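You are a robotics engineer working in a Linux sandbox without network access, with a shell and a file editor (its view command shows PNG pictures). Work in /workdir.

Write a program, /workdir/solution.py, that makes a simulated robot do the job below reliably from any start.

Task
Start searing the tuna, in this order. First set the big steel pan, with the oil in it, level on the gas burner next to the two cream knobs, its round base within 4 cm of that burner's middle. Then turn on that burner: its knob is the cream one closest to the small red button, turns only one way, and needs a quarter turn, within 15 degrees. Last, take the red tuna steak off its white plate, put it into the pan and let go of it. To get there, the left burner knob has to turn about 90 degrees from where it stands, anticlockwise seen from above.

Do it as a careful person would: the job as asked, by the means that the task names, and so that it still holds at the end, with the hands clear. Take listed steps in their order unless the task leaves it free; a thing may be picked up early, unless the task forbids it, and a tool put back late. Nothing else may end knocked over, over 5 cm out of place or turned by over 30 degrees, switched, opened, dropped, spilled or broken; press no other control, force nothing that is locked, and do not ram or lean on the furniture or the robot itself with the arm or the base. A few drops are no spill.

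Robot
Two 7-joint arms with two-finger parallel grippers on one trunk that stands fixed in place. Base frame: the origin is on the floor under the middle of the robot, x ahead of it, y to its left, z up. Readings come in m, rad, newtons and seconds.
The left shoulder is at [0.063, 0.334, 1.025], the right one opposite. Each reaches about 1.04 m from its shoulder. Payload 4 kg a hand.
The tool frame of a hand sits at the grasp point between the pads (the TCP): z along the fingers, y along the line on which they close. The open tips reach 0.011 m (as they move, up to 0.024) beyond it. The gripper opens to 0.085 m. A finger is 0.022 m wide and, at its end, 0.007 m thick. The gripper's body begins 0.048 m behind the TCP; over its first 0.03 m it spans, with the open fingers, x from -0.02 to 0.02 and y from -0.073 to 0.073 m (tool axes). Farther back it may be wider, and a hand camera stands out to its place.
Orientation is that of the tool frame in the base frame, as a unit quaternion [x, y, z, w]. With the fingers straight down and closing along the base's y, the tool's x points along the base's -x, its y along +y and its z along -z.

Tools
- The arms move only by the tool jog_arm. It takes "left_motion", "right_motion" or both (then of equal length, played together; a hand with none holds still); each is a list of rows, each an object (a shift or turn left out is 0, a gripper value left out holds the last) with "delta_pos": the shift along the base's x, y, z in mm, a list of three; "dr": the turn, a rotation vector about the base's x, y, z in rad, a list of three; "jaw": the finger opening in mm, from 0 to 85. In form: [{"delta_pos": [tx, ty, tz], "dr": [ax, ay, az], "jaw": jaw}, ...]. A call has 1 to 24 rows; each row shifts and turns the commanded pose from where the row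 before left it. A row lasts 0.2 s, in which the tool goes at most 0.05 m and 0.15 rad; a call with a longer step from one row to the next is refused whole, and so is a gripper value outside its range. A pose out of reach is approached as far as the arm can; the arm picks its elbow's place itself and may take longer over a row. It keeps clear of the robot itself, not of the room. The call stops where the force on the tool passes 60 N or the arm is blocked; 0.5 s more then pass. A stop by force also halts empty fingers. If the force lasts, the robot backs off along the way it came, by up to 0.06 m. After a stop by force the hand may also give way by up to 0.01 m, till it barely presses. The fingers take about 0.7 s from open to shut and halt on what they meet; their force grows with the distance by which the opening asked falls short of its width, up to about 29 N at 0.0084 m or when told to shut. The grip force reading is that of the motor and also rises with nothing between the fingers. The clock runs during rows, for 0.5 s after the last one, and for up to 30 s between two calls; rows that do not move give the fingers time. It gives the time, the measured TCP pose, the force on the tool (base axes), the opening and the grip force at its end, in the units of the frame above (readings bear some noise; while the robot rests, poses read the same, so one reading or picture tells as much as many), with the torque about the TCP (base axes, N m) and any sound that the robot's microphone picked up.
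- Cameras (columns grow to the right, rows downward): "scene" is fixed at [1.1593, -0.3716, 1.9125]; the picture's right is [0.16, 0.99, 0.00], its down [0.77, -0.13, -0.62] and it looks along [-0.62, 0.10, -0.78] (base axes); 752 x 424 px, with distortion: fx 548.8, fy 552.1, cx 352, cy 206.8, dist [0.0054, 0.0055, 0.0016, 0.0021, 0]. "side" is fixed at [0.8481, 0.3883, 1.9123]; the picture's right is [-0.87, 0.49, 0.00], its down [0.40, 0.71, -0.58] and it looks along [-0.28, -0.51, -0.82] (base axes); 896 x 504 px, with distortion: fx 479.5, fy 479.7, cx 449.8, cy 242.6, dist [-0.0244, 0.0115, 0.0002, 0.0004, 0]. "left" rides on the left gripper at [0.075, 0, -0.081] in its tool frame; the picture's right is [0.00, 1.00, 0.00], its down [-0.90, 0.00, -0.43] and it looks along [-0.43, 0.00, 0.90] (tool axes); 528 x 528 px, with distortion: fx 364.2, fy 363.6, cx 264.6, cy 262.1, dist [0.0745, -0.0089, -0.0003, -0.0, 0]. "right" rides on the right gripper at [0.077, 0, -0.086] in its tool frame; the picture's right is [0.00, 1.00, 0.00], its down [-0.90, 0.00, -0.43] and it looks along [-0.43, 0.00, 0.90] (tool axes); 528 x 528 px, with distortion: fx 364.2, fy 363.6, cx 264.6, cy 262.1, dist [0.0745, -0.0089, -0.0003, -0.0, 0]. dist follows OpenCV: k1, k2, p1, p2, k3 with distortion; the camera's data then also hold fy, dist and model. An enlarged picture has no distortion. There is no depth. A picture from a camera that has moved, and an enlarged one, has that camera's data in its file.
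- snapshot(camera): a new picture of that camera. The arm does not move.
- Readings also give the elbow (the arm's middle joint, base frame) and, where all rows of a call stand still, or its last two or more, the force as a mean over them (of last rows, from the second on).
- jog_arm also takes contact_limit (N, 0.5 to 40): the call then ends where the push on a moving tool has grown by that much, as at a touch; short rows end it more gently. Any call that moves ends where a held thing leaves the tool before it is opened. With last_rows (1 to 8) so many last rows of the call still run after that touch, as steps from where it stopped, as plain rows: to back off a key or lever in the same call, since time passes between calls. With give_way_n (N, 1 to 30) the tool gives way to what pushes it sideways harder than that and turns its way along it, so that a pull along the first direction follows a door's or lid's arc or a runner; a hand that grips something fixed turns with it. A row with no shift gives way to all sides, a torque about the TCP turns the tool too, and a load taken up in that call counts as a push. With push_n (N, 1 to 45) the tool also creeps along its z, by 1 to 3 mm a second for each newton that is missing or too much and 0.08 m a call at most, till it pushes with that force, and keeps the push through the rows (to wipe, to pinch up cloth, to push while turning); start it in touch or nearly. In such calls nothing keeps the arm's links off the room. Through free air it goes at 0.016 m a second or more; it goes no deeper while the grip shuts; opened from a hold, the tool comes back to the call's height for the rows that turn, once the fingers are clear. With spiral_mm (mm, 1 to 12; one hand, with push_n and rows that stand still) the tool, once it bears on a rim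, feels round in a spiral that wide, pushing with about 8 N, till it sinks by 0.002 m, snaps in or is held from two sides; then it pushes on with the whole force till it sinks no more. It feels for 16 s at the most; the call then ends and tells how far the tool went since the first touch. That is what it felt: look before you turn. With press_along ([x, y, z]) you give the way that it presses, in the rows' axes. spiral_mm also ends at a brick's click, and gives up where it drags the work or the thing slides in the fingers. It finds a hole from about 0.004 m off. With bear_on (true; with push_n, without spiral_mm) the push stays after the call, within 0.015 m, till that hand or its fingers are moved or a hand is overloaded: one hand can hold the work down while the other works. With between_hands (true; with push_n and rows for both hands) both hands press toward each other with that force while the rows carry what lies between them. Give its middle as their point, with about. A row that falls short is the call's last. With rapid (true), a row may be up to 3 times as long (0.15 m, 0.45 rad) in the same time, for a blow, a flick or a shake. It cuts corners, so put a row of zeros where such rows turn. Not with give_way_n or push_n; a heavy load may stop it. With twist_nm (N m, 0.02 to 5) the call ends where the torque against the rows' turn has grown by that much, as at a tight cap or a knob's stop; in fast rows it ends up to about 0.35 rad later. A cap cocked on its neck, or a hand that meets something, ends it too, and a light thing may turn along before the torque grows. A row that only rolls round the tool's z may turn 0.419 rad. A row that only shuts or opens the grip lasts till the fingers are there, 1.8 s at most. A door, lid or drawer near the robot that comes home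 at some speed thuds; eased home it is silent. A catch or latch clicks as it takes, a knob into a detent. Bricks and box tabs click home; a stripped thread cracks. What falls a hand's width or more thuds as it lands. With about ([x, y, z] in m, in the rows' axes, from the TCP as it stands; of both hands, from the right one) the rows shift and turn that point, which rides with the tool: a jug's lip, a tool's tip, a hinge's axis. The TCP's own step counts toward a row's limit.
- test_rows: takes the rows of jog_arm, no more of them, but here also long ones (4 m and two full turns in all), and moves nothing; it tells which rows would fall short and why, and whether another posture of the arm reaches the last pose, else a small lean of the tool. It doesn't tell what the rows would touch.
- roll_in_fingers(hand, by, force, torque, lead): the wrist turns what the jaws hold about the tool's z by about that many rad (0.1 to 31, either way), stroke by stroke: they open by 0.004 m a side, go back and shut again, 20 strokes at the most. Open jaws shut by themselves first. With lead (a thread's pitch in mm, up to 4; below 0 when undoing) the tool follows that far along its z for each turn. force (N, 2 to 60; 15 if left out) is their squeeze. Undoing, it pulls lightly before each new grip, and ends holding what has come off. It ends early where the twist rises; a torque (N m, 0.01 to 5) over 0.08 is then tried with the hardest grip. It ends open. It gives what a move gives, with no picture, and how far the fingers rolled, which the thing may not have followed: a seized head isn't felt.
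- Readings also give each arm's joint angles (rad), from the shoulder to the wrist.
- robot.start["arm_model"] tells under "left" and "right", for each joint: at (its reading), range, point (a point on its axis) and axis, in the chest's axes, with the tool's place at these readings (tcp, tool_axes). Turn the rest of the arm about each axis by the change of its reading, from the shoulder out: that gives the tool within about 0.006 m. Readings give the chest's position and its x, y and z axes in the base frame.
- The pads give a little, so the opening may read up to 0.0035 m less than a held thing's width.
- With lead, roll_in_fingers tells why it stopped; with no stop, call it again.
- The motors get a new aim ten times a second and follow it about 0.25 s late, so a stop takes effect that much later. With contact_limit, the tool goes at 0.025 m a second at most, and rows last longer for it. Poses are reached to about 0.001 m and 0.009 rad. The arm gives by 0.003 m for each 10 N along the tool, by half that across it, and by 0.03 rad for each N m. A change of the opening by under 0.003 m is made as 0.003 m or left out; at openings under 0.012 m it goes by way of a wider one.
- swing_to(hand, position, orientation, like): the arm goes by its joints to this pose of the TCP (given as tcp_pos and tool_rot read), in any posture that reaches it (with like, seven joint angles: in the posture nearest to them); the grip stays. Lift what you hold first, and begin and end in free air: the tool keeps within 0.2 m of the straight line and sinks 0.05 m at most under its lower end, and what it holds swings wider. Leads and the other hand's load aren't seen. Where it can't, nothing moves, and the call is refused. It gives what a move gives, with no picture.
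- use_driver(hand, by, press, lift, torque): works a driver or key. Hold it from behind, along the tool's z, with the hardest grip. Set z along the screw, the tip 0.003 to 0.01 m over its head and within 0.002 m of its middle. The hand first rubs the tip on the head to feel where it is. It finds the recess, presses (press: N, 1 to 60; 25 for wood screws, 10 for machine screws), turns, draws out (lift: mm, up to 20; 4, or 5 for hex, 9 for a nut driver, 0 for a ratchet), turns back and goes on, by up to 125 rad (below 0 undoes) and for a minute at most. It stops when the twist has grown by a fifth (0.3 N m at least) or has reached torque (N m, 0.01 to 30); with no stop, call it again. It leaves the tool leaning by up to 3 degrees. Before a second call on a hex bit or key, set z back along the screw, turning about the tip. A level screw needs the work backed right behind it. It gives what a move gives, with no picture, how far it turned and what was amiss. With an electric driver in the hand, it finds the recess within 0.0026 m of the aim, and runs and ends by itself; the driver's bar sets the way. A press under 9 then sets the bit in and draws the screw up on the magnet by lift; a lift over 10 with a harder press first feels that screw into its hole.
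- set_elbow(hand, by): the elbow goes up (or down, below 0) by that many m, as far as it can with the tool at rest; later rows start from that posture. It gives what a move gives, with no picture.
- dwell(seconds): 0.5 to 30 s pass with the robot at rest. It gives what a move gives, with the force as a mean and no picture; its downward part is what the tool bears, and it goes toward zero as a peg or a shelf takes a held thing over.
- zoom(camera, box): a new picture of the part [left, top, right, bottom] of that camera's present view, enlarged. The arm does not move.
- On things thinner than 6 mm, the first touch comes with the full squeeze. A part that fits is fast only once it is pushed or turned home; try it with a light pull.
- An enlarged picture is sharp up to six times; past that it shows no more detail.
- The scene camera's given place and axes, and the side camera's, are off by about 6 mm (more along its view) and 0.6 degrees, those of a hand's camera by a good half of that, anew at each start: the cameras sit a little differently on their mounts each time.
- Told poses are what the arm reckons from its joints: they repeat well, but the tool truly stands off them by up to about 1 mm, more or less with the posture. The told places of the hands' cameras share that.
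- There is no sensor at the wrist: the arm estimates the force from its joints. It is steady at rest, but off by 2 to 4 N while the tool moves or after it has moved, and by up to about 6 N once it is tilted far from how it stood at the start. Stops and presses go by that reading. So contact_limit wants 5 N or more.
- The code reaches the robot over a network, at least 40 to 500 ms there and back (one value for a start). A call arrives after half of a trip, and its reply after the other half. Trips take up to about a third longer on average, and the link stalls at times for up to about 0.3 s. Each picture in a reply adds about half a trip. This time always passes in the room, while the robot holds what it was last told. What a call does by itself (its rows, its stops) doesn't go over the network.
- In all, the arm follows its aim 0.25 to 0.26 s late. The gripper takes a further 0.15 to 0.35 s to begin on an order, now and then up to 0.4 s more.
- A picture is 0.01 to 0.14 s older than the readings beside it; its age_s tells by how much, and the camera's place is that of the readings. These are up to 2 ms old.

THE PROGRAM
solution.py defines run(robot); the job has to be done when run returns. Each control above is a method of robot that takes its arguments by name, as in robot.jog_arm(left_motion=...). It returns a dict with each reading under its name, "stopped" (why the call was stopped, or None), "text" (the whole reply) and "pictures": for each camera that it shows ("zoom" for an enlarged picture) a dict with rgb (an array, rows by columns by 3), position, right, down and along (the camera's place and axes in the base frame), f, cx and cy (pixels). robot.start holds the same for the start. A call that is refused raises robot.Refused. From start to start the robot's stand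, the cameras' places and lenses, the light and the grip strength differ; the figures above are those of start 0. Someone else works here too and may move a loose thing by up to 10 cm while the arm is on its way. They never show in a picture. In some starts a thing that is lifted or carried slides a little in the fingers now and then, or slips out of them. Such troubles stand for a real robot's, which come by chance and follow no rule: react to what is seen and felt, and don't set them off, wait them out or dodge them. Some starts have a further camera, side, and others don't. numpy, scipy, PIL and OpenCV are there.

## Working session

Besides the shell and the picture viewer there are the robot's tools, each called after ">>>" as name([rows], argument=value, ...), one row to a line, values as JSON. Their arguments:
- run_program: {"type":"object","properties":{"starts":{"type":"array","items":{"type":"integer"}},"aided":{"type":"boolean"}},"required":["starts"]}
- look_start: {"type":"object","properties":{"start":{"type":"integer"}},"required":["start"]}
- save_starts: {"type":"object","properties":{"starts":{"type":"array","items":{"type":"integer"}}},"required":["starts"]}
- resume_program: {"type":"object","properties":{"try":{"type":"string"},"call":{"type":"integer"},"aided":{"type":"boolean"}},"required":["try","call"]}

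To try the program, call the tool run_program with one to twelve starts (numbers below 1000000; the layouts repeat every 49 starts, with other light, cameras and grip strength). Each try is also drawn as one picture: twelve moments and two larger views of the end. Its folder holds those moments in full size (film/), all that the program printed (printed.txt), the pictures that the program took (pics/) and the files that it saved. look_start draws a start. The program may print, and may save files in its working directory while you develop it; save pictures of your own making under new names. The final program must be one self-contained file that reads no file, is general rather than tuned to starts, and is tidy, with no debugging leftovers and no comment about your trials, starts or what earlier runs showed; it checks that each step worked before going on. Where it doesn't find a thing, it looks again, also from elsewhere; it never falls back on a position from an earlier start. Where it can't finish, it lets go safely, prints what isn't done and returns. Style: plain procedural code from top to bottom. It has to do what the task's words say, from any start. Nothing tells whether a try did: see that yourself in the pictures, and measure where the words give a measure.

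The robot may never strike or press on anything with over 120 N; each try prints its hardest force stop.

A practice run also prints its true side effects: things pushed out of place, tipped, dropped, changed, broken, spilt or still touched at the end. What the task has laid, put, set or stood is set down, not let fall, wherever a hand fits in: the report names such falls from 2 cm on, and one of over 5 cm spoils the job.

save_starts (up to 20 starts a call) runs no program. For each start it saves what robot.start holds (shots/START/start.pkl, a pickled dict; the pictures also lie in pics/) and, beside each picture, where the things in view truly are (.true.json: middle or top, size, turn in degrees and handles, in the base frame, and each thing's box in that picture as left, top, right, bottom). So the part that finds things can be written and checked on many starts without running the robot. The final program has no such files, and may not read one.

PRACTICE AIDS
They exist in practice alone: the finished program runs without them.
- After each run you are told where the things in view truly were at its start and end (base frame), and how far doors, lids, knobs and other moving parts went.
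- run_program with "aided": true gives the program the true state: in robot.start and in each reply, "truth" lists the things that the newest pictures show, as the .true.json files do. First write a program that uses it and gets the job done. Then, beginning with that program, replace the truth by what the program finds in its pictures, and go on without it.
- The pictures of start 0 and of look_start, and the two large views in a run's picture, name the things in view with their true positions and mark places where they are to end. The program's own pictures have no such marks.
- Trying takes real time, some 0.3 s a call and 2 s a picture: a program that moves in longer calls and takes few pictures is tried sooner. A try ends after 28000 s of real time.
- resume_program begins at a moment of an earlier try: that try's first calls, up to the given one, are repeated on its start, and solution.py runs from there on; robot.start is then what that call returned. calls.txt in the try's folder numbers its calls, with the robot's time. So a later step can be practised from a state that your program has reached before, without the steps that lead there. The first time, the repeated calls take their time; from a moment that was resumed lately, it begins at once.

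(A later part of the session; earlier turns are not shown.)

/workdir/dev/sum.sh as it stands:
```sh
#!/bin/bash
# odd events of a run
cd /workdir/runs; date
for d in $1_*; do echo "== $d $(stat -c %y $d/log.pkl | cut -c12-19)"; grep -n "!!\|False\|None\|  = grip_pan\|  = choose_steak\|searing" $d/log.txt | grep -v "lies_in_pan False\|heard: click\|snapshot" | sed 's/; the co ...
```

>>> run_program(starts=[18,13,14,15,16,17], aided=true)

```text
start 18: the program ran to its end; ended at 198 s after 121 calls; force stops 0; side effects: tuna is still touched; picture: runs/017_start18/film.png
truly, at the start (base frame, m): saute pan middle [0.457, -0.456, 0.993], turned -142.0 degrees; left burner top [0.543, -0.137, 0.932], turned -90.0 degrees; left burner knob middle [0.605, 0.075, 0.926], turned to 0.0 degrees (shut 0.0, open 180.0); tuna steak middle [0.571, 0.285, 0.928]; saute pan top [0.535, -0.395, 0.935], turned -90.0 degrees; right burner knob middle [0.485, 0.075, 0.926], turned to 0.0 degrees (shut 0.0, open 180.0); burner grate middle [0.543, -0.137, 0.92], turned -89.0 degrees; peppered tuna plate middle [0.565, 0.285, 0.922], turned -70.0 degrees; drip bowl middle [0.543, -0.137, 0.893], turned -90.0 degrees
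truly, at the end (base frame, m): saute pan middle [0.471, -0.205, 0.993], turned -142.0 degrees; left burner top [0.543, -0.137, 0.932], turned -90.0 degrees; left burner knob middle [0.605, 0.075, 0.926], turned to 90.0 degrees (shut 0.0, open 180.0); tuna steak middle [0.544, -0.124, 1.071]; saute pan top [0.548, -0.144, 0.935], turned -90.0 degrees; burner grate middle [0.543, -0.137, 0.92], turned -89.0 degrees; drip bowl middle [0.543, -0.137, 0.893], turned -90.0 degrees; right burner knob middle [0.485, 0.075, 0.926], turned to 0.0 degrees (shut 0.0, open 180.0); pilot igniter button middle [0.692, 0.075, 0.923], slid to -0.0 (shut 0.0, open 0.005); tongs middle [0.79, -0.085, 0.925], turned -86.0 degrees; burner grate middle [0.543, -0.421, 0.92], turned -90.0 degrees; drip bowl middle [0.543, -0.421, 0.893], turned -90.0 degrees; timer dial middle [0.82, 0.174, 0.941], turned to 0.0 degrees (shut 0.0, open 240.0); turner middle [0.83, -0.4, 0.92], turned 96.0 degrees
truly, parts that move: left burner knob turns from 0 (shut) to 180 (open) degrees: 0 at the start, 0 to 90 on the way, 90 at the end; right burner knob turns from 0 (shut) to 180 (open) degrees: 0 at the start, 0 to 0 on the way, 0 at the end; pilot igniter button slides from 0 (shut) to 5 (open) mm: -0 at the start, -0 to -0 on the way, -0 at the end; timer dial turns from 0 (shut) to 240 (open) degrees: 0 at the start, 0 to 0 on the way, 0 at the end; timer start button slides from 0 (shut) to 2 (open) mm: -0 at the start, -0 to -0 on the way, -0 at the end; top island drawer slides from 0 (shut) to 475 (open) mm: 0 at the start, 0 to 0 on the way, 0 at the end; oven mode dial turns from 0 (shut) to 270 (open) degrees: 0 at the start, 0 to 0 on the way, 0 at the end
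fraction 0.01
dry end
Done: the tuna lies in the pan on the lit burner.

start 13: the program ran to its end; ended at 205 s after 109 calls; force stops 0; side effects: tuna is still touched; picture: runs/017_start13/film.png
truly, at the start (base frame, m): saute pan middle [0.358, -0.356, 0.993], turned -142.0 degrees; left burner top [0.443, -0.037, 0.932], turned -90.0 degrees; left burner knob middle [0.505, 0.175, 0.926], turned to 0.0 degrees (shut 0.0, open 180.0); tuna steak middle [0.471, 0.385, 0.928]; saute pan top [0.435, -0.295, 0.935], turned -90.0 degrees; right burner knob middle [0.385, 0.175, 0.926], turned to 0.0 degrees (shut 0.0, open 180.0); burner grate middle [0.443, -0.037, 0.92], turned -89.0 degrees; drip bowl middle [0.443, -0.037, 0.893], turned -90.0 degrees; burner grate middle [0.443, -0.321, 0.92], turned -90.0 degrees; pilot igniter button middle [0.592, 0.175, 0.923], slid to -0.0 (shut 0.0, open 0.005); peppered tuna plate middle [0.465, 0.385, 0.922], turned -70.0 degrees; drip bowl middle [0.443, -0.321, 0.893], turned -90.0 degrees
truly, at the end (base frame, m): saute pan middle [0.367, -0.105, 0.993], turned -141.0 degrees; left burner top [0.443, -0.037, 0.932], turned -90.0 degrees; left burner knob middle [0.505, 0.175, 0.926], turned to 89.4 degrees (shut 0.0, open 180.0); tuna steak middle [0.44, -0.029, 1.069]; saute pan top [0.443, -0.043, 0.935], turned -89.0 degrees; burner grate middle [0.443, -0.037, 0.92], turned -89.0 degrees; drip bowl middle [0.443, -0.037, 0.893], turned -90.0 degrees; right burner knob middle [0.385, 0.175, 0.926], turned to 0.0 degrees (shut 0.0, open 180.0); burner grate middle [0.443, -0.321, 0.92], turned -90.0 degrees; pilot igniter button middle [0.592, 0.175, 0.923], slid to -0.0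 (shut 0.0, open 0.005); tongs middle [0.69, 0.015, 0.925], turned -86.0 degrees; drip bowl middle [0.443, -0.321, 0.893], turned -90.0 degrees; timer dial middle [0.72, 0.274, 0.941], turned to 0.0 degrees (shut 0.0, open 240.0)
truly, parts that move: left burner knob turns from 0 (shut) to 180 (open) degrees: 0 at the start, 0 to 89.4 on the way, 89.4 at the end; right burner knob turns from 0 (shut) to 180 (open) degrees: 0 at the start, 0 to 0 on the way, 0 at the end; pilot igniter button slides from 0 (shut) to 5 (open) mm: -0 at the start, -0 to -0 on the way, -0 at the end; timer dial turns from 0 (shut) to 240 (open) degrees: 0 at the start, 0 to 0 on the way, 0 at the end; timer start button slides from 0 (shut) to 2 (open) mm: -0 at the start, -0 to -0 on the way, -0 at the end
fraction 0.17
dry end
Done: the tuna lies in the pan on the lit burner.

start 14: the program ran to its end; ended at 139 s after 93 calls; force stops 0; side effects: tuna on the floor; picture: runs/017_start14/film.png
truly, at the start (base frame, m): saute pan middle [0.357, -0.406, 0.993], turned -142.0 degrees; left burner top [0.443, -0.087, 0.932], turned -90.0 degrees; left burner knob middle [0.505, 0.125, 0.926], turned to 0.0 degrees (shut 0.0, open 180.0); tuna steak middle [0.471, 0.335, 0.928]; saute pan top [0.435, -0.345, 0.935], turned -90.0 degrees; right burner knob middle [0.385, 0.125, 0.926], turned to 0.0 degrees (shut 0.0, open 180.0); burner grate middle [0.443, -0.087, 0.92], turned -89.0 degrees; drip bowl middle [0.443, -0.087, 0.893], turned -90.0 degrees; burner grate middle [0.443, -0.371, 0.92], turned -90.0 degrees; pilot igniter button middle [0.592, 0.125, 0.923], slid to -0.0 (shut 0.0, open 0.005); peppered tuna plate middle [0.465, 0.335, 0.922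], turned -70.0 degrees; drip bowl middle [0.443, -0.371, 0.893], turned -90.0 degrees
truly, at the end (base frame, m): saute pan middle [0.369, -0.155, 0.993], turned -141.0 degrees; left burner top [0.443, -0.087, 0.932], turned -90.0 degrees; left burner knob middle [0.505, 0.125, 0.926], turned to 90.0 degrees (shut 0.0, open 180.0); saute pan top [0.446, -0.093, 0.935], turned -89.0 degrees; burner grate middle [0.443, -0.371, 0.92], turned -90.0 degrees; peppered tuna plate middle [0.464, 0.335, 0.922], turned -69.0 degrees; drip bowl middle [0.443, -0.371, 0.893], turned -90.0 degrees; right burner knob middle [0.385, 0.125, 0.926], turned to 0.0 degrees (shut 0.0, open 180.0); burner grate middle [0.443, -0.087, 0.92], turned -89.0 degrees; lid middle [0.73, 0.51, 1.191], turned -80.0 degrees; drip bowl middle [0.443, -0.087, 0.893], turned -90.0 degrees; pilot igniter button middle [0.592, 0.125, 0.923], slid to -0.0 (shut 0.0, open 0.005); serving plate middle [0.46, 0.635, 0.922], turned -90.0 degrees; pepper mill middle [0.74, 0.39, 1.0], turned -90.0 degrees; timer start button middle [0.704, 0.279, 0.934], slid to -0.0 (shut 0.0, open 0.002); canola oil bottle middle [0.73, 0.51, 1.054], turned -80.0 degrees
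truly, parts that move: left burner knob turns from 0 (shut) to 180 (open) degrees: 0 at the start, 0 to 90 on the way, 90 at the end; right burner knob turns from 0 (shut) to 180 (open) degrees: 0 at the start, 0 to 0 on the way, 0 at the end; pilot igniter button slides from 0 (shut) to 5 (open) mm: -0 at the start, -0 to -0 on the way, -0 at the end; timer dial turns from 0 (shut) to 240 (open) degrees: 0 at the start, 0 to 0 on the way, 0 at the end; timer start button slides from 0 (shut) to 2 (open) mm: -0 at the start, -0 to -0 on the way, -0 at the end
fraction 0.3
Not done: put the tuna into the pan on the burner

start 15: the program ran to its end; ended at 193 s after 93 calls; force stops 0; side effects: tuna is still touched; picture: runs/017_start15/film.png
truly, at the start (base frame, m): saute pan middle [0.457, -0.406, 0.993], turned -142.0 degrees; left burner top [0.543, -0.087, 0.932], turned -90.0 degrees; left burner knob middle [0.605, 0.125, 0.926], turned to 0.0 degrees (shut 0.0, open 180.0); tuna steak middle [0.571, 0.335, 0.928]; saute pan top [0.535, -0.345, 0.935], turned -90.0 degrees; right burner knob middle [0.485, 0.125, 0.926], turned to 0.0 degrees (shut 0.0, open 180.0); burner grate middle [0.543, -0.087, 0.92], turned -89.0 degrees; drip bowl middle [0.543, -0.087, 0.893], turned -90.0 degrees; burner grate middle [0.543, -0.371, 0.92], turned -90.0 degrees; peppered tuna plate middle [0.565, 0.335, 0.922], turned -70.0 degrees
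truly, at the end (base frame, m): saute pan middle [0.467, -0.154, 0.993], turned -142.0 degrees; left burner top [0.543, -0.087, 0.932], turned -90.0 degrees; left burner knob middle [0.605, 0.125, 0.926], turned to 90.5 degrees (shut 0.0, open 180.0); tuna steak middle [0.541, -0.075, 1.075]; saute pan top [0.546, -0.094, 0.935], turned -90.0 degrees; burner grate middle [0.543, -0.087, 0.92], turned -89.0 degrees; right burner knob middle [0.485, 0.125, 0.926], turned to 0.0 degrees (shut 0.0, open 180.0); pilot igniter button middle [0.692, 0.125, 0.923], slid to -0.0 (shut 0.0, open 0.005); tongs middle [0.79, -0.035, 0.925], turned -86.0 degrees; burner grate middle [0.543, -0.371, 0.92], turned -90.0 degrees; drip bowl middle [0.543, -0.371, 0.893], turned -90.0 degrees; turner middle [0.83, -0.35, 0.92], turned 96.0 degrees; timer dial middle [0.82, 0.224, 0.941], turned to 0.0 degrees (shut 0.0, open 240.0)
truly, parts that move: left burner knob turns from 0 (shut) to 180 (open) degrees: 0 at the start, 0 to 90.5 on the way, 90.5 at the end; right burner knob turns from 0 (shut) to 180 (open) degrees: 0 at the start, 0 to 0 on the way, 0 at the end; pilot igniter button slides from 0 (shut) to 5 (open) mm: -0 at the start, -0 to -0 on the way, -0 at the end; timer dial turns from 0 (shut) to 240 (open) degrees: 0 at the start, 0 to 0 on the way, 0 at the end; timer start button slides from 0 (shut) to 2 (open) mm: -0 at the start, -0 to -0 on the way, -0 at the end; top island drawer slides from 0 (shut) to 475 (open) mm: 0 at the start, 0 to 0 on the way, 0 at the end; oven mode dial turns from 0 (shut) to 270 (open) degrees: 0 at the start, 0 to 0 on the way, 0 at the end
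fraction 0.42
dry end
Done: the tuna lies in the pan on the lit burner.

start 16: the program ran to its end; ended at 297 s after 181 calls; force stops 0; side effects: none; picture: runs/017_start16/film.png
truly, at the start (base frame, m): saute pan middle [0.408, -0.356, 0.993], turned -142.0 degrees; left burner top [0.493, -0.037, 0.932], turned -90.0 degrees; left burner knob middle [0.555, 0.175, 0.926], turned to 0.0 degrees (shut 0.0, open 180.0); tuna steak middle [0.521, 0.385, 0.928]; saute pan top [0.485, -0.295, 0.935], turned -90.0 degrees; right burner knob middle [0.435, 0.175, 0.926], turned to 0.0 degrees (shut 0.0, open 180.0); burner grate middle [0.493, -0.037, 0.92], turned -89.0 degrees; drip bowl middle [0.493, -0.037, 0.893], turned -90.0 degrees; burner grate middle [0.493, -0.321, 0.92], turned -90.0 degrees; drip bowl middle [0.493, -0.321, 0.893], turned -90.0 degrees; pilot igniter button middle [0.642, 0.175, 0.923], slid to -0.0 (shut 0.0, open 0.005); peppered tuna plate middle [0.515, 0.385, 0.922], turned -70.0 degrees
truly, at the end (base frame, m): saute pan middle [0.417, -0.105, 0.993], turned -142.0 degrees; left burner top [0.493, -0.037, 0.932], turned -90.0 degrees; left burner knob middle [0.555, 0.175, 0.926], turned to 90.1 degrees (shut 0.0, open 180.0); tuna steak middle [0.433, 0.111, 0.954]; saute pan top [0.494, -0.044, 0.935], turned -90.0 degrees; burner grate middle [0.493, -0.321, 0.92], turned -90.0 degrees; peppered tuna plate middle [0.514, 0.385, 0.922], turned -70.0 degrees; right burner knob middle [0.435, 0.175, 0.926], turned to 0.0 degrees (shut 0.0, open 180.0); drip bowl middle [0.493, -0.321, 0.893], turned -90.0 degrees; pilot igniter button middle [0.642, 0.175, 0.923], slid to -0.0 (shut 0.0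, open 0.005); burner grate middle [0.493, -0.037, 0.92], turned -89.0 degrees
truly, parts that move: left burner knob turns from 0 (shut) to 180 (open) degrees: 0 at the start, 0 to 90.1 on the way, 90.1 at the end; right burner knob turns from 0 (shut) to 180 (open) degrees: 0 at the start, 0 to 0 on the way, 0 at the end; pilot igniter button slides from 0 (shut) to 5 (open) mm: -0 at the start, -0 to -0 on the way, -0 at the end; timer dial turns from 0 (shut) to 240 (open) degrees: 0 at the start, 0 to 0 on the way, 0 at the end; timer start button slides from 0 (shut) to 2 (open) mm: -0 at the start, -0 to -0 on the way, -0 at the end; top island drawer slides from 0 (shut) to 475 (open) mm: 0 at the start, 0 to 0 on the way, 0 at the end
fraction 0.55
Not done: put the tuna into the pan on the burner

start 17: the program ran to its end; ended at 151 s after 82 calls; force stops 0; side effects: none; picture: runs/017_start17/film.png
truly, at the start (base frame, m): saute pan middle [0.407, -0.406, 0.993], turned -142.0 degrees; left burner top [0.493, -0.087, 0.932], turned -90.0 degrees; left burner knob middle [0.555, 0.125, 0.926], turned to 0.0 degrees (shut 0.0, open 180.0); tuna steak middle [0.521, 0.335, 0.928]; saute pan top [0.485, -0.345, 0.935], turned -90.0 degrees; right burner knob middle [0.435, 0.125, 0.926], turned to 0.0 degrees (shut 0.0, open 180.0); burner grate middle [0.493, -0.087, 0.92], turned -89.0 degrees; drip bowl middle [0.493, -0.087, 0.893], turned -90.0 degrees; burner grate middle [0.493, -0.371, 0.92], turned -90.0 degrees; pilot igniter button middle [0.642, 0.125, 0.923], slid to -0.0 (shut 0.0, open 0.005); peppered tuna plate middle [0.515, 0.335, 0.922], turned -70.0 degrees; drip bowl middle [0.493, -0.371, 0.893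], turned -90.0 degrees
truly, at the end (base frame, m): saute pan middle [0.411, -0.152, 0.993], turned -142.0 degrees; left burner top [0.493, -0.087, 0.932], turned -90.0 degrees; left burner knob middle [0.555, 0.125, 0.926], turned to 89.8 degrees (shut 0.0, open 180.0); tuna steak middle [0.476, 0.1, 0.941]; saute pan top [0.489, -0.092, 0.935], turned -90.0 degrees; burner grate middle [0.493, -0.372, 0.92], turned -90.0 degrees; peppered tuna plate middle [0.514, 0.335, 0.922], turned -70.0 degrees; drip bowl middle [0.493, -0.371, 0.893], turned -90.0 degrees; right burner knob middle [0.435, 0.125, 0.926], turned to 0.0 degrees (shut 0.0, open 180.0); burner grate middle [0.493, -0.087, 0.92], turned -89.0 degrees; drip bowl middle [0.493, -0.087, 0.893], turned -90.0 degrees; serving plate middle [0.51, 0.635, 0.922], turned -90.0 degrees
truly, parts that move: left burner knob turns from 0 (shut) to 180 (open) degrees: 0 at the start, 0 to 89.8 on the way, 89.8 at the end; right burner knob turns from 0 (shut) to 180 (open) degrees: 0 at the start, 0 to 0 on the way, 0 at the end; pilot igniter button slides from 0 (shut) to 5 (open) mm: -0 at the start, -0 to -0 on the way, -0 at the end; timer dial turns from 0 (shut) to 240 (open) degrees: 0 at the start, 0 to 0 on the way, 0 at the end; timer start button slides from 0 (shut) to 2 (open) mm: -0 at the start, -0 to -0 on the way, -0 at the end; top island drawer slides from 0 (shut) to 475 (open) mm: 0 at the start, 0 to 0 on the way, 0 at the end; oven mode dial turns from 0 (shut) to 270 (open) degrees: 0 at the start, 0 to 0 on the way, 0 at the end
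fraction 0.65
Not done: put the tuna into the pan on the burner
```

```bash
/workdir/dev/sum.sh 017
```

```text
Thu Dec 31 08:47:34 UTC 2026
== 017_start13 08:45:21
54:  = grip_pan [0.4369, -0.2976, 0.9999]
100:  = choose_steak_grip ([0.4979, 0.3763, 0.9341], -0.3985)
107:  !! stopped in row 10 (left hand): the force on the tool changed by as much as was asked
125:  = bring_over_pan None
126:  = carry_steak False
133:  = choose_steak_grip ([0.4424, 0.4513, 0.9413], 1.4828)
140:  !! stopped in row 4 (left hand): the force on the tool changed by as much as was asked
153:  !! stopped in row 4 (left hand): the held thing left the tool
155:  = lift_steak False
156:  = carry_steak False
166:  = choose_steak_grip ([0.4695, 0.2794, 0.9441], -1.2717)
173:  !! stopped in row 3 (left hand): the force on the tool changed by as much as was asked
== 017_start14 08:41:50
53:  = grip_pan [0.4363, -0.345, 1.0003]
61:  !! stopped in row 14 (right hand): the force on the tool changed by as much as was asked
65:  !! stopped in row 3 (right hand): the force on the tool changed by as much as was asked
103:  = choose_steak_grip ([0.4987, 0.3236, 0.9317], -0.4680)
110:  !! stopped in row 7 (left hand): the force on the tool changed by as much as was asked
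130:  = bring_over_pan None
131:  = carry_steak False
135:  = measure_steak None
144:  = measure_steak None
147:  = measure_steak None
150:  = measure_steak None
153:  = measure_steak None
== 017_start15 08:43:42
52:  = grip_pan [0.531, -0.3455, 1.0007]
97:  = choose_steak_grip ([0.5991, 0.3224, 0.9323], -0.4716)
104:  !! stopped in row 10 (left hand): the force on the tool changed by as much as was asked
124:  = bring_over_pan None
125:  = carry_steak False
132:  = choose_steak_grip ([0.5385, 0.2982, 0.9466], 1.4722)
== 017_start16 08:47:21
52:  = grip_pan [0.4851, -0.2954, 0.9997]
97:  = choose_steak_grip ([0.5481, 0.3761, 0.9338], -0.4110)
104:  !! stopped in row 9 (left hand): the force on the tool changed by as much as was asked
123:  = bring_over_pan None
124:  = carry_steak False
132:  = choose_steak_grip ([0.5236, 0.1936, 0.943], -0.0992)
146:  !! stopped in row 10 (left hand): the held thing left the tool
148:  = lift_steak False
149:  = carry_steak False
160:  = choose_steak_grip ([0.4808, 0.2143, 0.95], 0.4607)
168:  !! stopped in row 8 (left hand): the force on the tool changed by as much as was asked
181:  !! stopped in row 15 (left hand): the held thing left the tool
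183:  = lift_steak False
184:  = carry_steak False
193:  = choose_steak_grip ([0.5109, 0.183, 0.9491], 0.0982)
211:  !! stopped in row 8 (left hand): the held thing left the tool
213:  = lift_steak False
214:  = carry_steak False
229:  = measure_steak None
246:  = measure_steak None
259:  = measure_steak None
262:  = measure_steak None
265:  = measure_steak None
278:  = measure_steak None
281:  = measure_steak None
== 017_start17 08:41:27
54:  = grip_pan [0.4875, -0.3501, 0.9994]
98:  = choose_steak_grip ([0.5481, 0.3258, 0.9343], -0.4167)
105:  !! stopped in row 9 (left hand): the force on the tool changed by as much as was asked
124:  = bring_over_pan None
125:  = carry_steak False
133:  = choose_steak_grip None
== 017_start18 08:45:27
54:  = grip_pan [0.5301, -0.3969, 0.9987]
100:  = choose_steak_grip ([0.5997, 0.2758, 0.9342], -0.4084)
107:  !! stopped in row 11 (left hand): the force on the tool changed by as much as was asked
125:  = bring_over_pan None
126:  = carry_steak False
134:  = choose_steak_grip ([0.5182, 0.3604, 0.9425], 1.8222)
141:  !! stopped in row 4 (left hand): the force on the tool changed by as much as was asked
148:  !! stopped in row 18 (left hand): the held thing left the tool
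150:  = lift_steak False
151:  = carry_steak False
161:  = choose_steak_grip ([0.6154, 0.3056, 0.9375], 0.4976)
168:  !! stopped in row 7 (left hand): the force on the tool changed by as much as was asked
177:  !! stopped in row 6 (left hand): the held thing left the tool
179:  = lift_steak False
180:  = carry_steak False
189:  = choose_steak_grip ([0.5587, 0.1709, 0.9484], -1.3668)
196:  !! stopped in row 7 (left hand): the force on the tool changed by as much as was asked
```

```bash
cd /workdir/dev; ls; cat build.sh; wc -l p*.py; cat p1_head.py p2_vis.py p3_move.py
```

```text
base.py
build.sh
common.py
core.py
drop.py
dry.py
e1.py
e2.py
e3.py
e4.py
e5.py
kin.py
last.sh
lg.py
mont.py
old_p6.txt
p1_head.py
p2_vis.py
p3_move.py
p4_stove.py
p5_pan.py
p6_steak.py
show.py
sum.sh
t2.py
t3.py
t4.py
t5.py
t_vis.py
vis0.py
wrap.py
x2.py
x3.py
x4.py
x5.py
xp.sh
#!/bin/bash
# build.sh final | dev [noside 0/1] [extra file]
cd /workdir/dev; cat p[1-6]_*.py > core.py
if [ "$1" = final ]; then cp core.py ../solution.py; else (cat core.py $3; echo "_NOSIDE = ${2:-1}"; cat wrap.py) > ../solution.py; fi
python3 -m py_compile ../solution.py && wc -l core.py
   51 p1_head.py
  240 p2_vis.py
  103 p3_move.py
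  105 p4_stove.py
  169 p5_pan.py
  252 p6_steak.py
  920 total
"""Start searing the tuna: pan onto the burner, burner on, steak into the pan.

Lengths are in m and angles in rad, in the base frame. A pose is (TCP position, tool rotation).
"rig" holds the robot and its latest readings, "stove" the measured places of the fixed things.
"""
import cv2
import numpy as np
from scipy import ndimage
from scipy.optimize import least_squares
from scipy.spatial.transform import Rotation

HANDS = ("left", "right")
UP = np.array([0.0, 0.0, 1.0])
DEG = np.pi / 180

# The robot.
OPEN = 0.085
FINGER_WIDTH = 0.022
WRIST_TO_TCP = 0.31
EASY_REACH = 0.68  # from the shoulder to the wrist
SHOULDER = {"left": np.array([0.063, 0.334, 1.025]), "right": np.array([0.063, -0.334, 1.025])}
FINGERS_DOWN = Rotation.from_quat([0, 1, 0, 0])
CAMERA_IN_TOOL = np.array([0.077, 0.0, -0.086])
CLEAR_SIGHT = np.array([-0.26, 0.0, 0.966])  # tool axes: the middle of the view that the fingers leave free

# The kitchen's things. Heights are over the counter, the pan's over its own foot.
BURNER_RADIUS = 0.115
GRATE_HEIGHT = 0.022
PAN_RADIUS = 0.136  # to the middle of the rim
PAN_RIM_WIDTH = 0.007
PAN_HEIGHT = 0.067
PAN_FLOOR = 0.003
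PAN_FLARE = 6 * DEG
PAN_BALANCE = 0.02  # how far its weight lies off the middle, toward the long handle
HANDLE_LINE = np.array([[0.165, 0.068], [0.21, 0.088], [0.27, 0.106], [0.35, 0.119]])  # (radius, height)
DIAL_RADIUS = 0.047
KNOB_HEIGHT = 0.0355
BUTTON_HEIGHT = 0.018
PLATE_FLOOR = 0.005
STEAK_THICKNESS = 0.028
OUTLINE_HEIGHT = 0.021  # of the outline that the steak shows from above, over its underside

# The way of working.
TRAVEL_HEIGHT = 0.15  # of the TCP over the counter: clear of the pan's rim
PAN_LIFT = 0.025
RIM_GRIP_DEPTH = 0.017
STEAK_SPAN = 0.084  # the most that the open fingers are to straddle
STEAK_SQUEEZE = 7.0  # N
STEAK_LEAN = 50 * DEG  # the hand leans with the hanging steak, so that it doesn't swivel out of the fingers
CARRY_BEARING = -75 * DEG  # of the held lobe: this keeps the leaning wrist away from the shoulder
TRIES = 5


# ---------------------------------------------------------------- geometry

def wrap(angle):
    return (angle + np.pi) % (2 * np.pi) - np.pi


def heading(angle):
    return np.stack([np.cos(angle), np.sin(angle), np.zeros_like(angle)], -1)


def bearing(vector):
    return np.arctan2(vector[1], vector[0])


def gap(a, b):
    """Distance between two points, seen from above."""
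    return np.hypot(a[0] - b[0], a[1] - b[1])


def at_height(point, z):
    return np.array([point[0], point[1], z])


def tool_rotation(yaw, pitch=0.0, roll=0.0):
    """Fingers down, the camera looking toward the bearing yaw; pitch leans the wrist that way."""
    return Rotation.from_euler("ZXY", [yaw, roll, pitch]) * FINGERS_DOWN


def tip_length(opening):
    """How far the fingertips reach beyond the TCP."""
    return np.interp(opening, [0.0, 0.03, 0.06, OPEN], [0.024, 0.023, 0.018, 0.011])


# ---------------------------------------------------------------- pictures

def project(pic, points):
    """Pixels of points; those behind or far beside the camera land outside the picture."""
    rays = points - pic["position"]
    depth = np.maximum(rays @ pic["along"], 1e-4)
    x, y = np.clip(rays @ pic["right"] / depth, -1.5, 1.5), np.clip(rays @ pic["down"] / depth, -1.5, 1.5)
    k1, k2, p1, p2, k3 = pic.get("dist", np.zeros(5))
    r2 = x * x + y * y
    gain = 1 + r2 * (k1 + r2 * (k2 + r2 * k3))
    u = x * gain + 2 * p1 * x * y + p2 * (r2 + 2 * x * x)
    v = y * gain + 2 * p2 * x * y + p1 * (r2 + 2 * y * y)
    return np.stack([pic["f"] * u + pic["cx"], pic.get("fy", pic["f"]) * v + pic["cy"]], -1)


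def remounted(pic, error):
    """The picture with its camera shifted and turned by error, six numbers in the camera's axes."""
    axes = np.array([pic["right"], pic["down"], pic["along"]]).T
    right, down, along = (axes @ Rotation.from_rotvec(error[3:]).as_matrix()).T
    return dict(pic, position=pic["position"] + axes @ error[:3], right=right, down=down, along=along)


def without_hands(pic, readings):
    """The picture with a mask, "free", of the pixels that no gripper covers."""
    free = np.ones(pic["rgb"].shape[:2], np.uint8)
    for hand in HANDS:
        tcp, turn = np.array(readings[hand + "_tcp_pos"]), Rotation.from_quat(readings[hand + "_tool_rot"])
        half = readings[hand + "_gripper_width"] / 2
        tip = tip_length(2 * half)
        pad = [(0.014, half - 0.003, tip + 0.003), (0.014, half + 0.011, tip + 0.003)]
        joint = [(0.017, half - 0.004, tip - 0.042), (0.017, half + 0.022, tip - 0.038)]
        root = [(0.021, 0.002, -0.07), (0.021, 0.075, -0.06)]
        parts = [[(sx * x, side * y, z) for x, y, z in part for sx in (-1, 1)]
                 for part in (pad + joint, joint + root) for side in (-1, 1)]
        parts.append([(x, y, z) for x in (-0.02, 0.02) for y in (-0.07, 0.07) for z in (-0.052, -0.07)])
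        if np.linalg.norm(pic["position"] - tcp) > 0.14:
            parts.append([(x, y, z) for x in (-0.05, 0.1) for y in (-0.06, 0.06) for z in (-0.06, -0.35)])
        for part in parts:
            cv2.fillConvexPoly(free, cv2.convexHull(project(pic, tcp + turn.apply(part)).astype(np.int32)), 0)
    return dict(pic, free=free)


def level_grid(centre, reach, cell):
    """Points of a level square around centre; rows run along x, columns along y."""
    steps = np.arange(-round(reach / cell), round(reach / cell) + 1) * cell
    x, y = np.meshgrid(steps, steps, indexing="ij")
    return centre + np.stack([x, y, np.zeros_like(x)], -1)


def sample(pic, grid, cell):
    """The colours that the picture shows at a grid of points, and which of these it sees."""
    distance = np.linalg.norm(grid[::4, ::4] - pic["position"], axis=-1).min()
    rgb = cv2.GaussianBlur(pic["rgb"].astype(np.float32), (0, 0), max(0.4, 0.35 * cell * pic["f"] / distance))
    pixels = project(pic, grid).astype(np.float32)
    view = cv2.remap(rgb, pixels, None, cv2.INTER_LINEAR, borderMode=cv2.BORDER_REPLICATE)
    return view, cv2.remap(pic["free"], pixels, None, cv2.INTER_NEAREST) > 0


def edge_field(view, seen):
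    """Edges as complex numbers: the size tends to 1 on a clear edge, the phase is twice its normal's angle."""
    light = np.log(cv2.GaussianBlur(view, (0, 0), 0.8) + 20)
    along_rows, along_columns = np.gradient(light, axis=(0, 1))
    squares = (along_rows + 1j * along_columns) ** 2
    return squares.mean(-1) / (np.abs(squares).mean(-1) + 0.03 ** 2) * ndimage.binary_erosion(seen, iterations=2)


def redness(view):
    """High on red; near or below 0 on grey, cream, gold and brown, in warm and in cold light."""
    return (view[..., 0] - 2 * view[..., 1] + view[..., 2]) / (view.sum(-1) + 60)


def peak(score):
    return np.unravel_index(np.argmax(score), score.shape)


# ---------------------------------------------------------------- finding things

def counter_height(pics, middle):
    """The height of the level plane on which the pictures agree best."""
    heights, agreement = np.arange(0.7, 1.1, 0.008), []
    for z in heights:
        grid, layers = level_grid(at_height(middle, z), 0.6, 0.008), []
        for pic in pics:
            view, seen = sample(pic, grid, 0.008)
            light = np.log(view.mean(-1) + 20)
            layers.append((cv2.GaussianBlur(light, (0, 0), 1) - cv2.GaussianBlur(light, (0, 0), 4), seen))
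        total = 0.0
        for i, (a, a_seen) in enumerate(layers):
            for b, b_seen in layers[:i]:
                both = a_seen & b_seen
                total += a[both] @ b[both] / (np.linalg.norm(a[both]) * np.linalg.norm(b[both]) + 10)
        agreement.append(total)
    return heights[np.argmax(agreement)]


def ring_support(pic, grid, cell, radius, width):
    """For each grid point as a ring's middle: the share of the ring that lies on an edge, and that in sight."""
    view, seen = sample(pic, grid, cell)
    edges = edge_field(view, seen)
    offsets = level_grid(np.zeros(3), radius + width + 3 * cell, cell) @ np.array([1, 1j, 0])
    ring = sum(np.exp(-0.5 * ((np.abs(offsets) - radius + side * width / 2) / cell) ** 2) for side in (-1, 1))
    ring /= ring.sum()
    normals = ring * np.exp(2j * np.angle(offsets))
    support = cv2.filter2D(edges.real, -1, normals.real) + cv2.filter2D(edges.imag, -1, normals.imag)
    return support, cv2.filter2D(seen.astype(np.float32), -1, ring)


def spot_rings(pics, middle, radius, width=0.0, count=3):
    """Rough middles of the likeliest level rings anywhere on the counter, the best first."""
    cell = 0.003
    grid = level_grid(middle, 0.85, cell)
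    support, in_sight = 0.0, 0.7
    for pic in pics:
        found, seen = ring_support(pic, grid, cell, radius, width)
        support = support + 0.8 * ndimage.maximum_filter(found, 13) + 0.2 * found
        in_sight = in_sight + seen
    score, places = support / in_sight, []
    for _ in range(count):
        places.append(grid[peak(score)])
        score[np.linalg.norm(grid - places[-1], axis=-1) < 0.07] = -1
    return places


def fit_ring(pics, guess, reach, radius, width=0.0, cell=0.001):
    """The middle of a level ring within reach of guess, and the share of its visible part that was found."""
    grid = level_grid(guess, reach + radius + 0.01, cell)
    support, in_sight = np.sum([ring_support(pic, grid, cell, radius, width) for pic in pics], 0)
    score = cv2.GaussianBlur(support, (0, 0), 1) / (in_sight + 0.3)
    score[np.linalg.norm(grid - guess, axis=-1) > reach] = -1
    best = peak(score)
    return grid[best], support[best] / max(in_sight[best], 0.25)


def handle_direction(pics, rim):
    """Bearing of the pan's long handle from its middle, and how clearly the handle's two edges show."""
    angles, radii = np.arange(0, 360, 0.5) * DEG, np.arange(HANDLE_LINE[0, 0], HANDLE_LINE[-1, 0], 0.002)
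    rise = np.interp(radii, *HANDLE_LINE.T) - PAN_HEIGHT
    grid = rim + heading(angles)[:, None] * radii[:, None] + rise[:, None] * UP
    support, in_sight = 0.0, 0.3
    for pic in pics:
        view, seen = sample(pic, grid, 0.002)
        radial = ndimage.uniform_filter(edge_field(view, seen).real, (11, 15), mode=("wrap", "nearest"))
        support = support + ndimage.maximum_filter1d(radial.mean(1), 9, mode="wrap")
        in_sight = in_sight + seen.mean(1)
    score = ndimage.gaussian_filter1d(support / in_sight, 4, mode="wrap")
    return angles[np.argmax(score)], score.max()


def find_stripe(pic, knob_top):
    """Middle and direction (either way along it) of the red stripe on a knob's bar, or None."""
    cell = 0.0004
    grid = level_grid(knob_top, 0.042, cell)
    view, seen = sample(pic, grid, cell)
    view = cv2.GaussianBlur(view, (0, 0), 1.5)
    red = view[..., 0] - 2 * view[..., 1] + view[..., 2]
    red = (red - cv2.GaussianBlur(red, (0, 0), 10)) * seen
    labels, _ = ndimage.label(red > 0.4 * red.max())
    stripe = labels == labels[peak(red)]
    if red.max() < 8 or stripe.sum() < 40 or not seen[ndimage.binary_dilation(stripe, iterations=3)].all():
        return None
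    weights = red[stripe] - 0.4 * red.max()
    spread, axes = np.linalg.eigh(np.cov(grid[stripe][:, :2].T, aweights=weights))
    if not 0.002 ** 2 < spread[1] < 0.005 ** 2 or spread[0] > spread[1] / 4:
        return None
    return np.average(grid[stripe], 0, weights), bearing(axes[:, 1])


def find_button(pics, middle):
    """The small round red thing near middle that most pictures agree on, or None."""
    cell, found = 0.001, []
    grid = level_grid(middle, 0.2, cell)
    for pic in pics:
        view, seen = sample(pic, grid, cell)
        red = ndimage.binary_opening((redness(view) > 0.12) & seen, iterations=3)
        labels, count = ndimage.label(red)
        for label in range(1, count + 1):
            points = grid[labels == label]
            if len(points) > 100 and np.linalg.norm(points - points.mean(0), axis=1).max() < 0.018:
                found.append(points.mean(0))
    groups = [[other for other in found if gap(other, one) < 0.012] for one in found]
    best = max(groups, key=len, default=[])
    return np.mean(best, 0) if len(best) >= 2 else None


def find_steak(pic, guess, reach, cell):
    """Grid points, at the height of guess, of the broadest red patch within reach, or None."""
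    grid = level_grid(guess, reach, cell)
    view, seen = sample(pic, grid, cell)
    view = cv2.GaussianBlur(view, (0, 0), 0.8)
    shade = redness(view)
    brown = view[..., 1] - view[..., 2] > 0.25 * (view[..., 0] - view[..., 1])
    glossy = (view.sum(-1) > 360) & (shade > np.maximum(0.025, 0.45 * ndimage.maximum_filter(shade, 3)))
    red = ndimage.binary_opening((((shade > 0.11) & ~brown) | glossy) & seen, iterations=2)
    red = ndimage.binary_closing(red, iterations=2)
    labels, count = ndimage.label(ndimage.binary_fill_holes(red))
    depth = ndimage.distance_transform_edt(labels) * cell
    best, best_score = None, 0.005
    for label in range(1, count + 1):
        patch = labels == label
        points, inner_radius = grid[patch], depth[patch].max()
        outer_radius = np.linalg.norm(points - points.mean(0), axis=1).max()
        score = inner_radius * np.percentile(shade[patch], 90)
        if inner_radius > 0.02 and outer_radius < 0.1 and score > best_score:
            best, best_score = points, score
    return best


# ---------------------------------------------------------------- moving and looking

def tcp(rig, hand):
    return np.array(rig["now"][hand + "_tcp_pos"])


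def rotation_of(rig, hand):
    return Rotation.from_quat(rig["now"][hand + "_tool_rot"])


def easy_yaw(hand, position):
    """The yaw at which the last wrist joint stands in the middle of its range."""
    return bearing(position - SHOULDER[hand]) + np.pi


def lean_and_yaw(rotation, near_yaw):
    """A tool rotation as [lean about x, lean about y, yaw], with the yaw within half a turn of near_yaw."""
    lean = Rotation.align_vectors([rotation.apply(UP)], [-UP])[0]
    yaw = (lean.inv() * rotation * FINGERS_DOWN.inv()).as_rotvec()[2]
    return np.append(lean.as_rotvec()[:2], near_yaw + wrap(yaw - near_yaw))


def jog(rig, rows, **stops):
    """Plays any number of rows for each hand in rows. False if the robot stopped on the way."""
    for first in range(0, len(next(iter(rows.values()))), 24):
        motions = {hand + "_motion": rows[hand][first:first + 24] for hand in rows}
        rig["now"] = rig["robot"].jog_arm(**motions, **stops)
        if rig["now"]["stopped"]:
            return False
    return True


def rows_along(positions, rotations, **jaw):
    """The rows that lead through a series of poses."""
    turns = (rotations[1:] * rotations[:-1].inv()).as_rotvec()
    return [{"delta_pos": (1000 * step).tolist(), "dr": turn.tolist(), **jaw}
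            for step, turn in zip(np.diff(positions, axis=0), turns)]


def move(rig, goals, step=0.04, opening=None, **stops):
    """Takes hands straight to their poses, turning them the way that their wrists allow. True if they arrived."""
    spans, count = {}, 1
    for hand, (position, rotation) in goals.items():
        wrist = rig["now"][hand + "_joint angles"][6] * (-1 if hand == "left" else 1)
        start = np.append(tcp(rig, hand), lean_and_yaw(rotation_of(rig, hand), easy_yaw(hand, tcp(rig, hand)) + wrist))
        change = np.append(position, lean_and_yaw(rotation, easy_yaw(hand, position))) - start
        spans[hand] = start, change
        count = max(count, int(np.linalg.norm(change[:3]) / step) + 1, int(np.linalg.norm(change[3:]) / 0.125) + 1)
    jaw, rows = {} if opening is None else {"jaw": 1000 * opening}, {}
    for hand, (start, change) in spans.items():
        way = np.linspace(start, start + change, count + 1)
        rotations = Rotation.from_rotvec(way[:, 3:] * [1, 1, 0]) * Rotation.from_rotvec(way[:, 3:] * UP)
        rows[hand] = rows_along(way[:, :3], rotations, **jaw)
    return jog(rig, rows, **stops) and all(np.linalg.norm(tcp(rig, hand) - goals[hand][0]) < 0.008 for hand in goals)


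def shift(rig, hands, by, step=0.02, eased=False, **stops):
    """Shifts hands alike and without turning them, so that what they hold is not strained. True if they arrived."""
    count = int(np.linalg.norm(by) / step) + 1
    shares = np.sin(np.linspace(0, np.pi, int(count * np.pi / 2) + 3)[1:-1]) if eased else np.ones(count)
    rows = [{"delta_pos": (1000 * by * share).tolist()} for share in shares / shares.sum()]
    goals = {hand: tcp(rig, hand) + by for hand in hands}
    return (jog(rig, {hand: rows for hand in hands}, **stops)
            and all(np.linalg.norm(tcp(rig, hand) - goals[hand]) < 0.008 for hand in hands))


def set_jaws(rig, hands, opening):
    jog(rig, {hand: [{"jaw": 1000 * opening}, {}] for hand in hands})


def rise(rig, hands, z):
    """Takes hands straight up until none is below z."""
    lowest = min(tcp(rig, hand)[2] for hand in hands)
    if lowest < z - 0.005:
        shift(rig, hands, (z - lowest) * UP)


def stand_by(rig, hands):
    """Takes hands up in front of their own shoulders, out of the way."""
    goals = {hand: (SHOULDER[hand] + [0.3, 0.0, 0.19], tool_rotation(np.pi, 0.25)) for hand in hands}
    for hand, goal in goals.items():
        if np.linalg.norm(tcp(rig, hand) - goal[0]) > 0.02:
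            rise(rig, [hand], goal[0][2] - 0.11)
            move(rig, {hand: goal}, opening=OPEN)


def photo(rig, camera):
    pic = rig["robot"].snapshot(camera=camera)["pictures"][camera]
    return without_hands(remounted(pic, rig["mount_error"]) if camera == "left" else pic, rig["now"])


def overview(rig):
    """New pictures from the room's fixed cameras."""
    return [photo(rig, camera) for camera in rig["robot"].start["pictures"] if camera not in HANDS]


def look(rig, hand, target, distance, turn=0.0, pitch=0.3):
    """A hand's picture of target from that distance, with the hand turned so far from its easy yaw."""
    rotation = tool_rotation(easy_yaw(hand, target) + turn, pitch)
    move(rig, {hand: (target - rotation.apply(CAMERA_IN_TOOL + distance * CLEAR_SIGHT), rotation)}, opening=OPEN)
    return photo(rig, hand)
```

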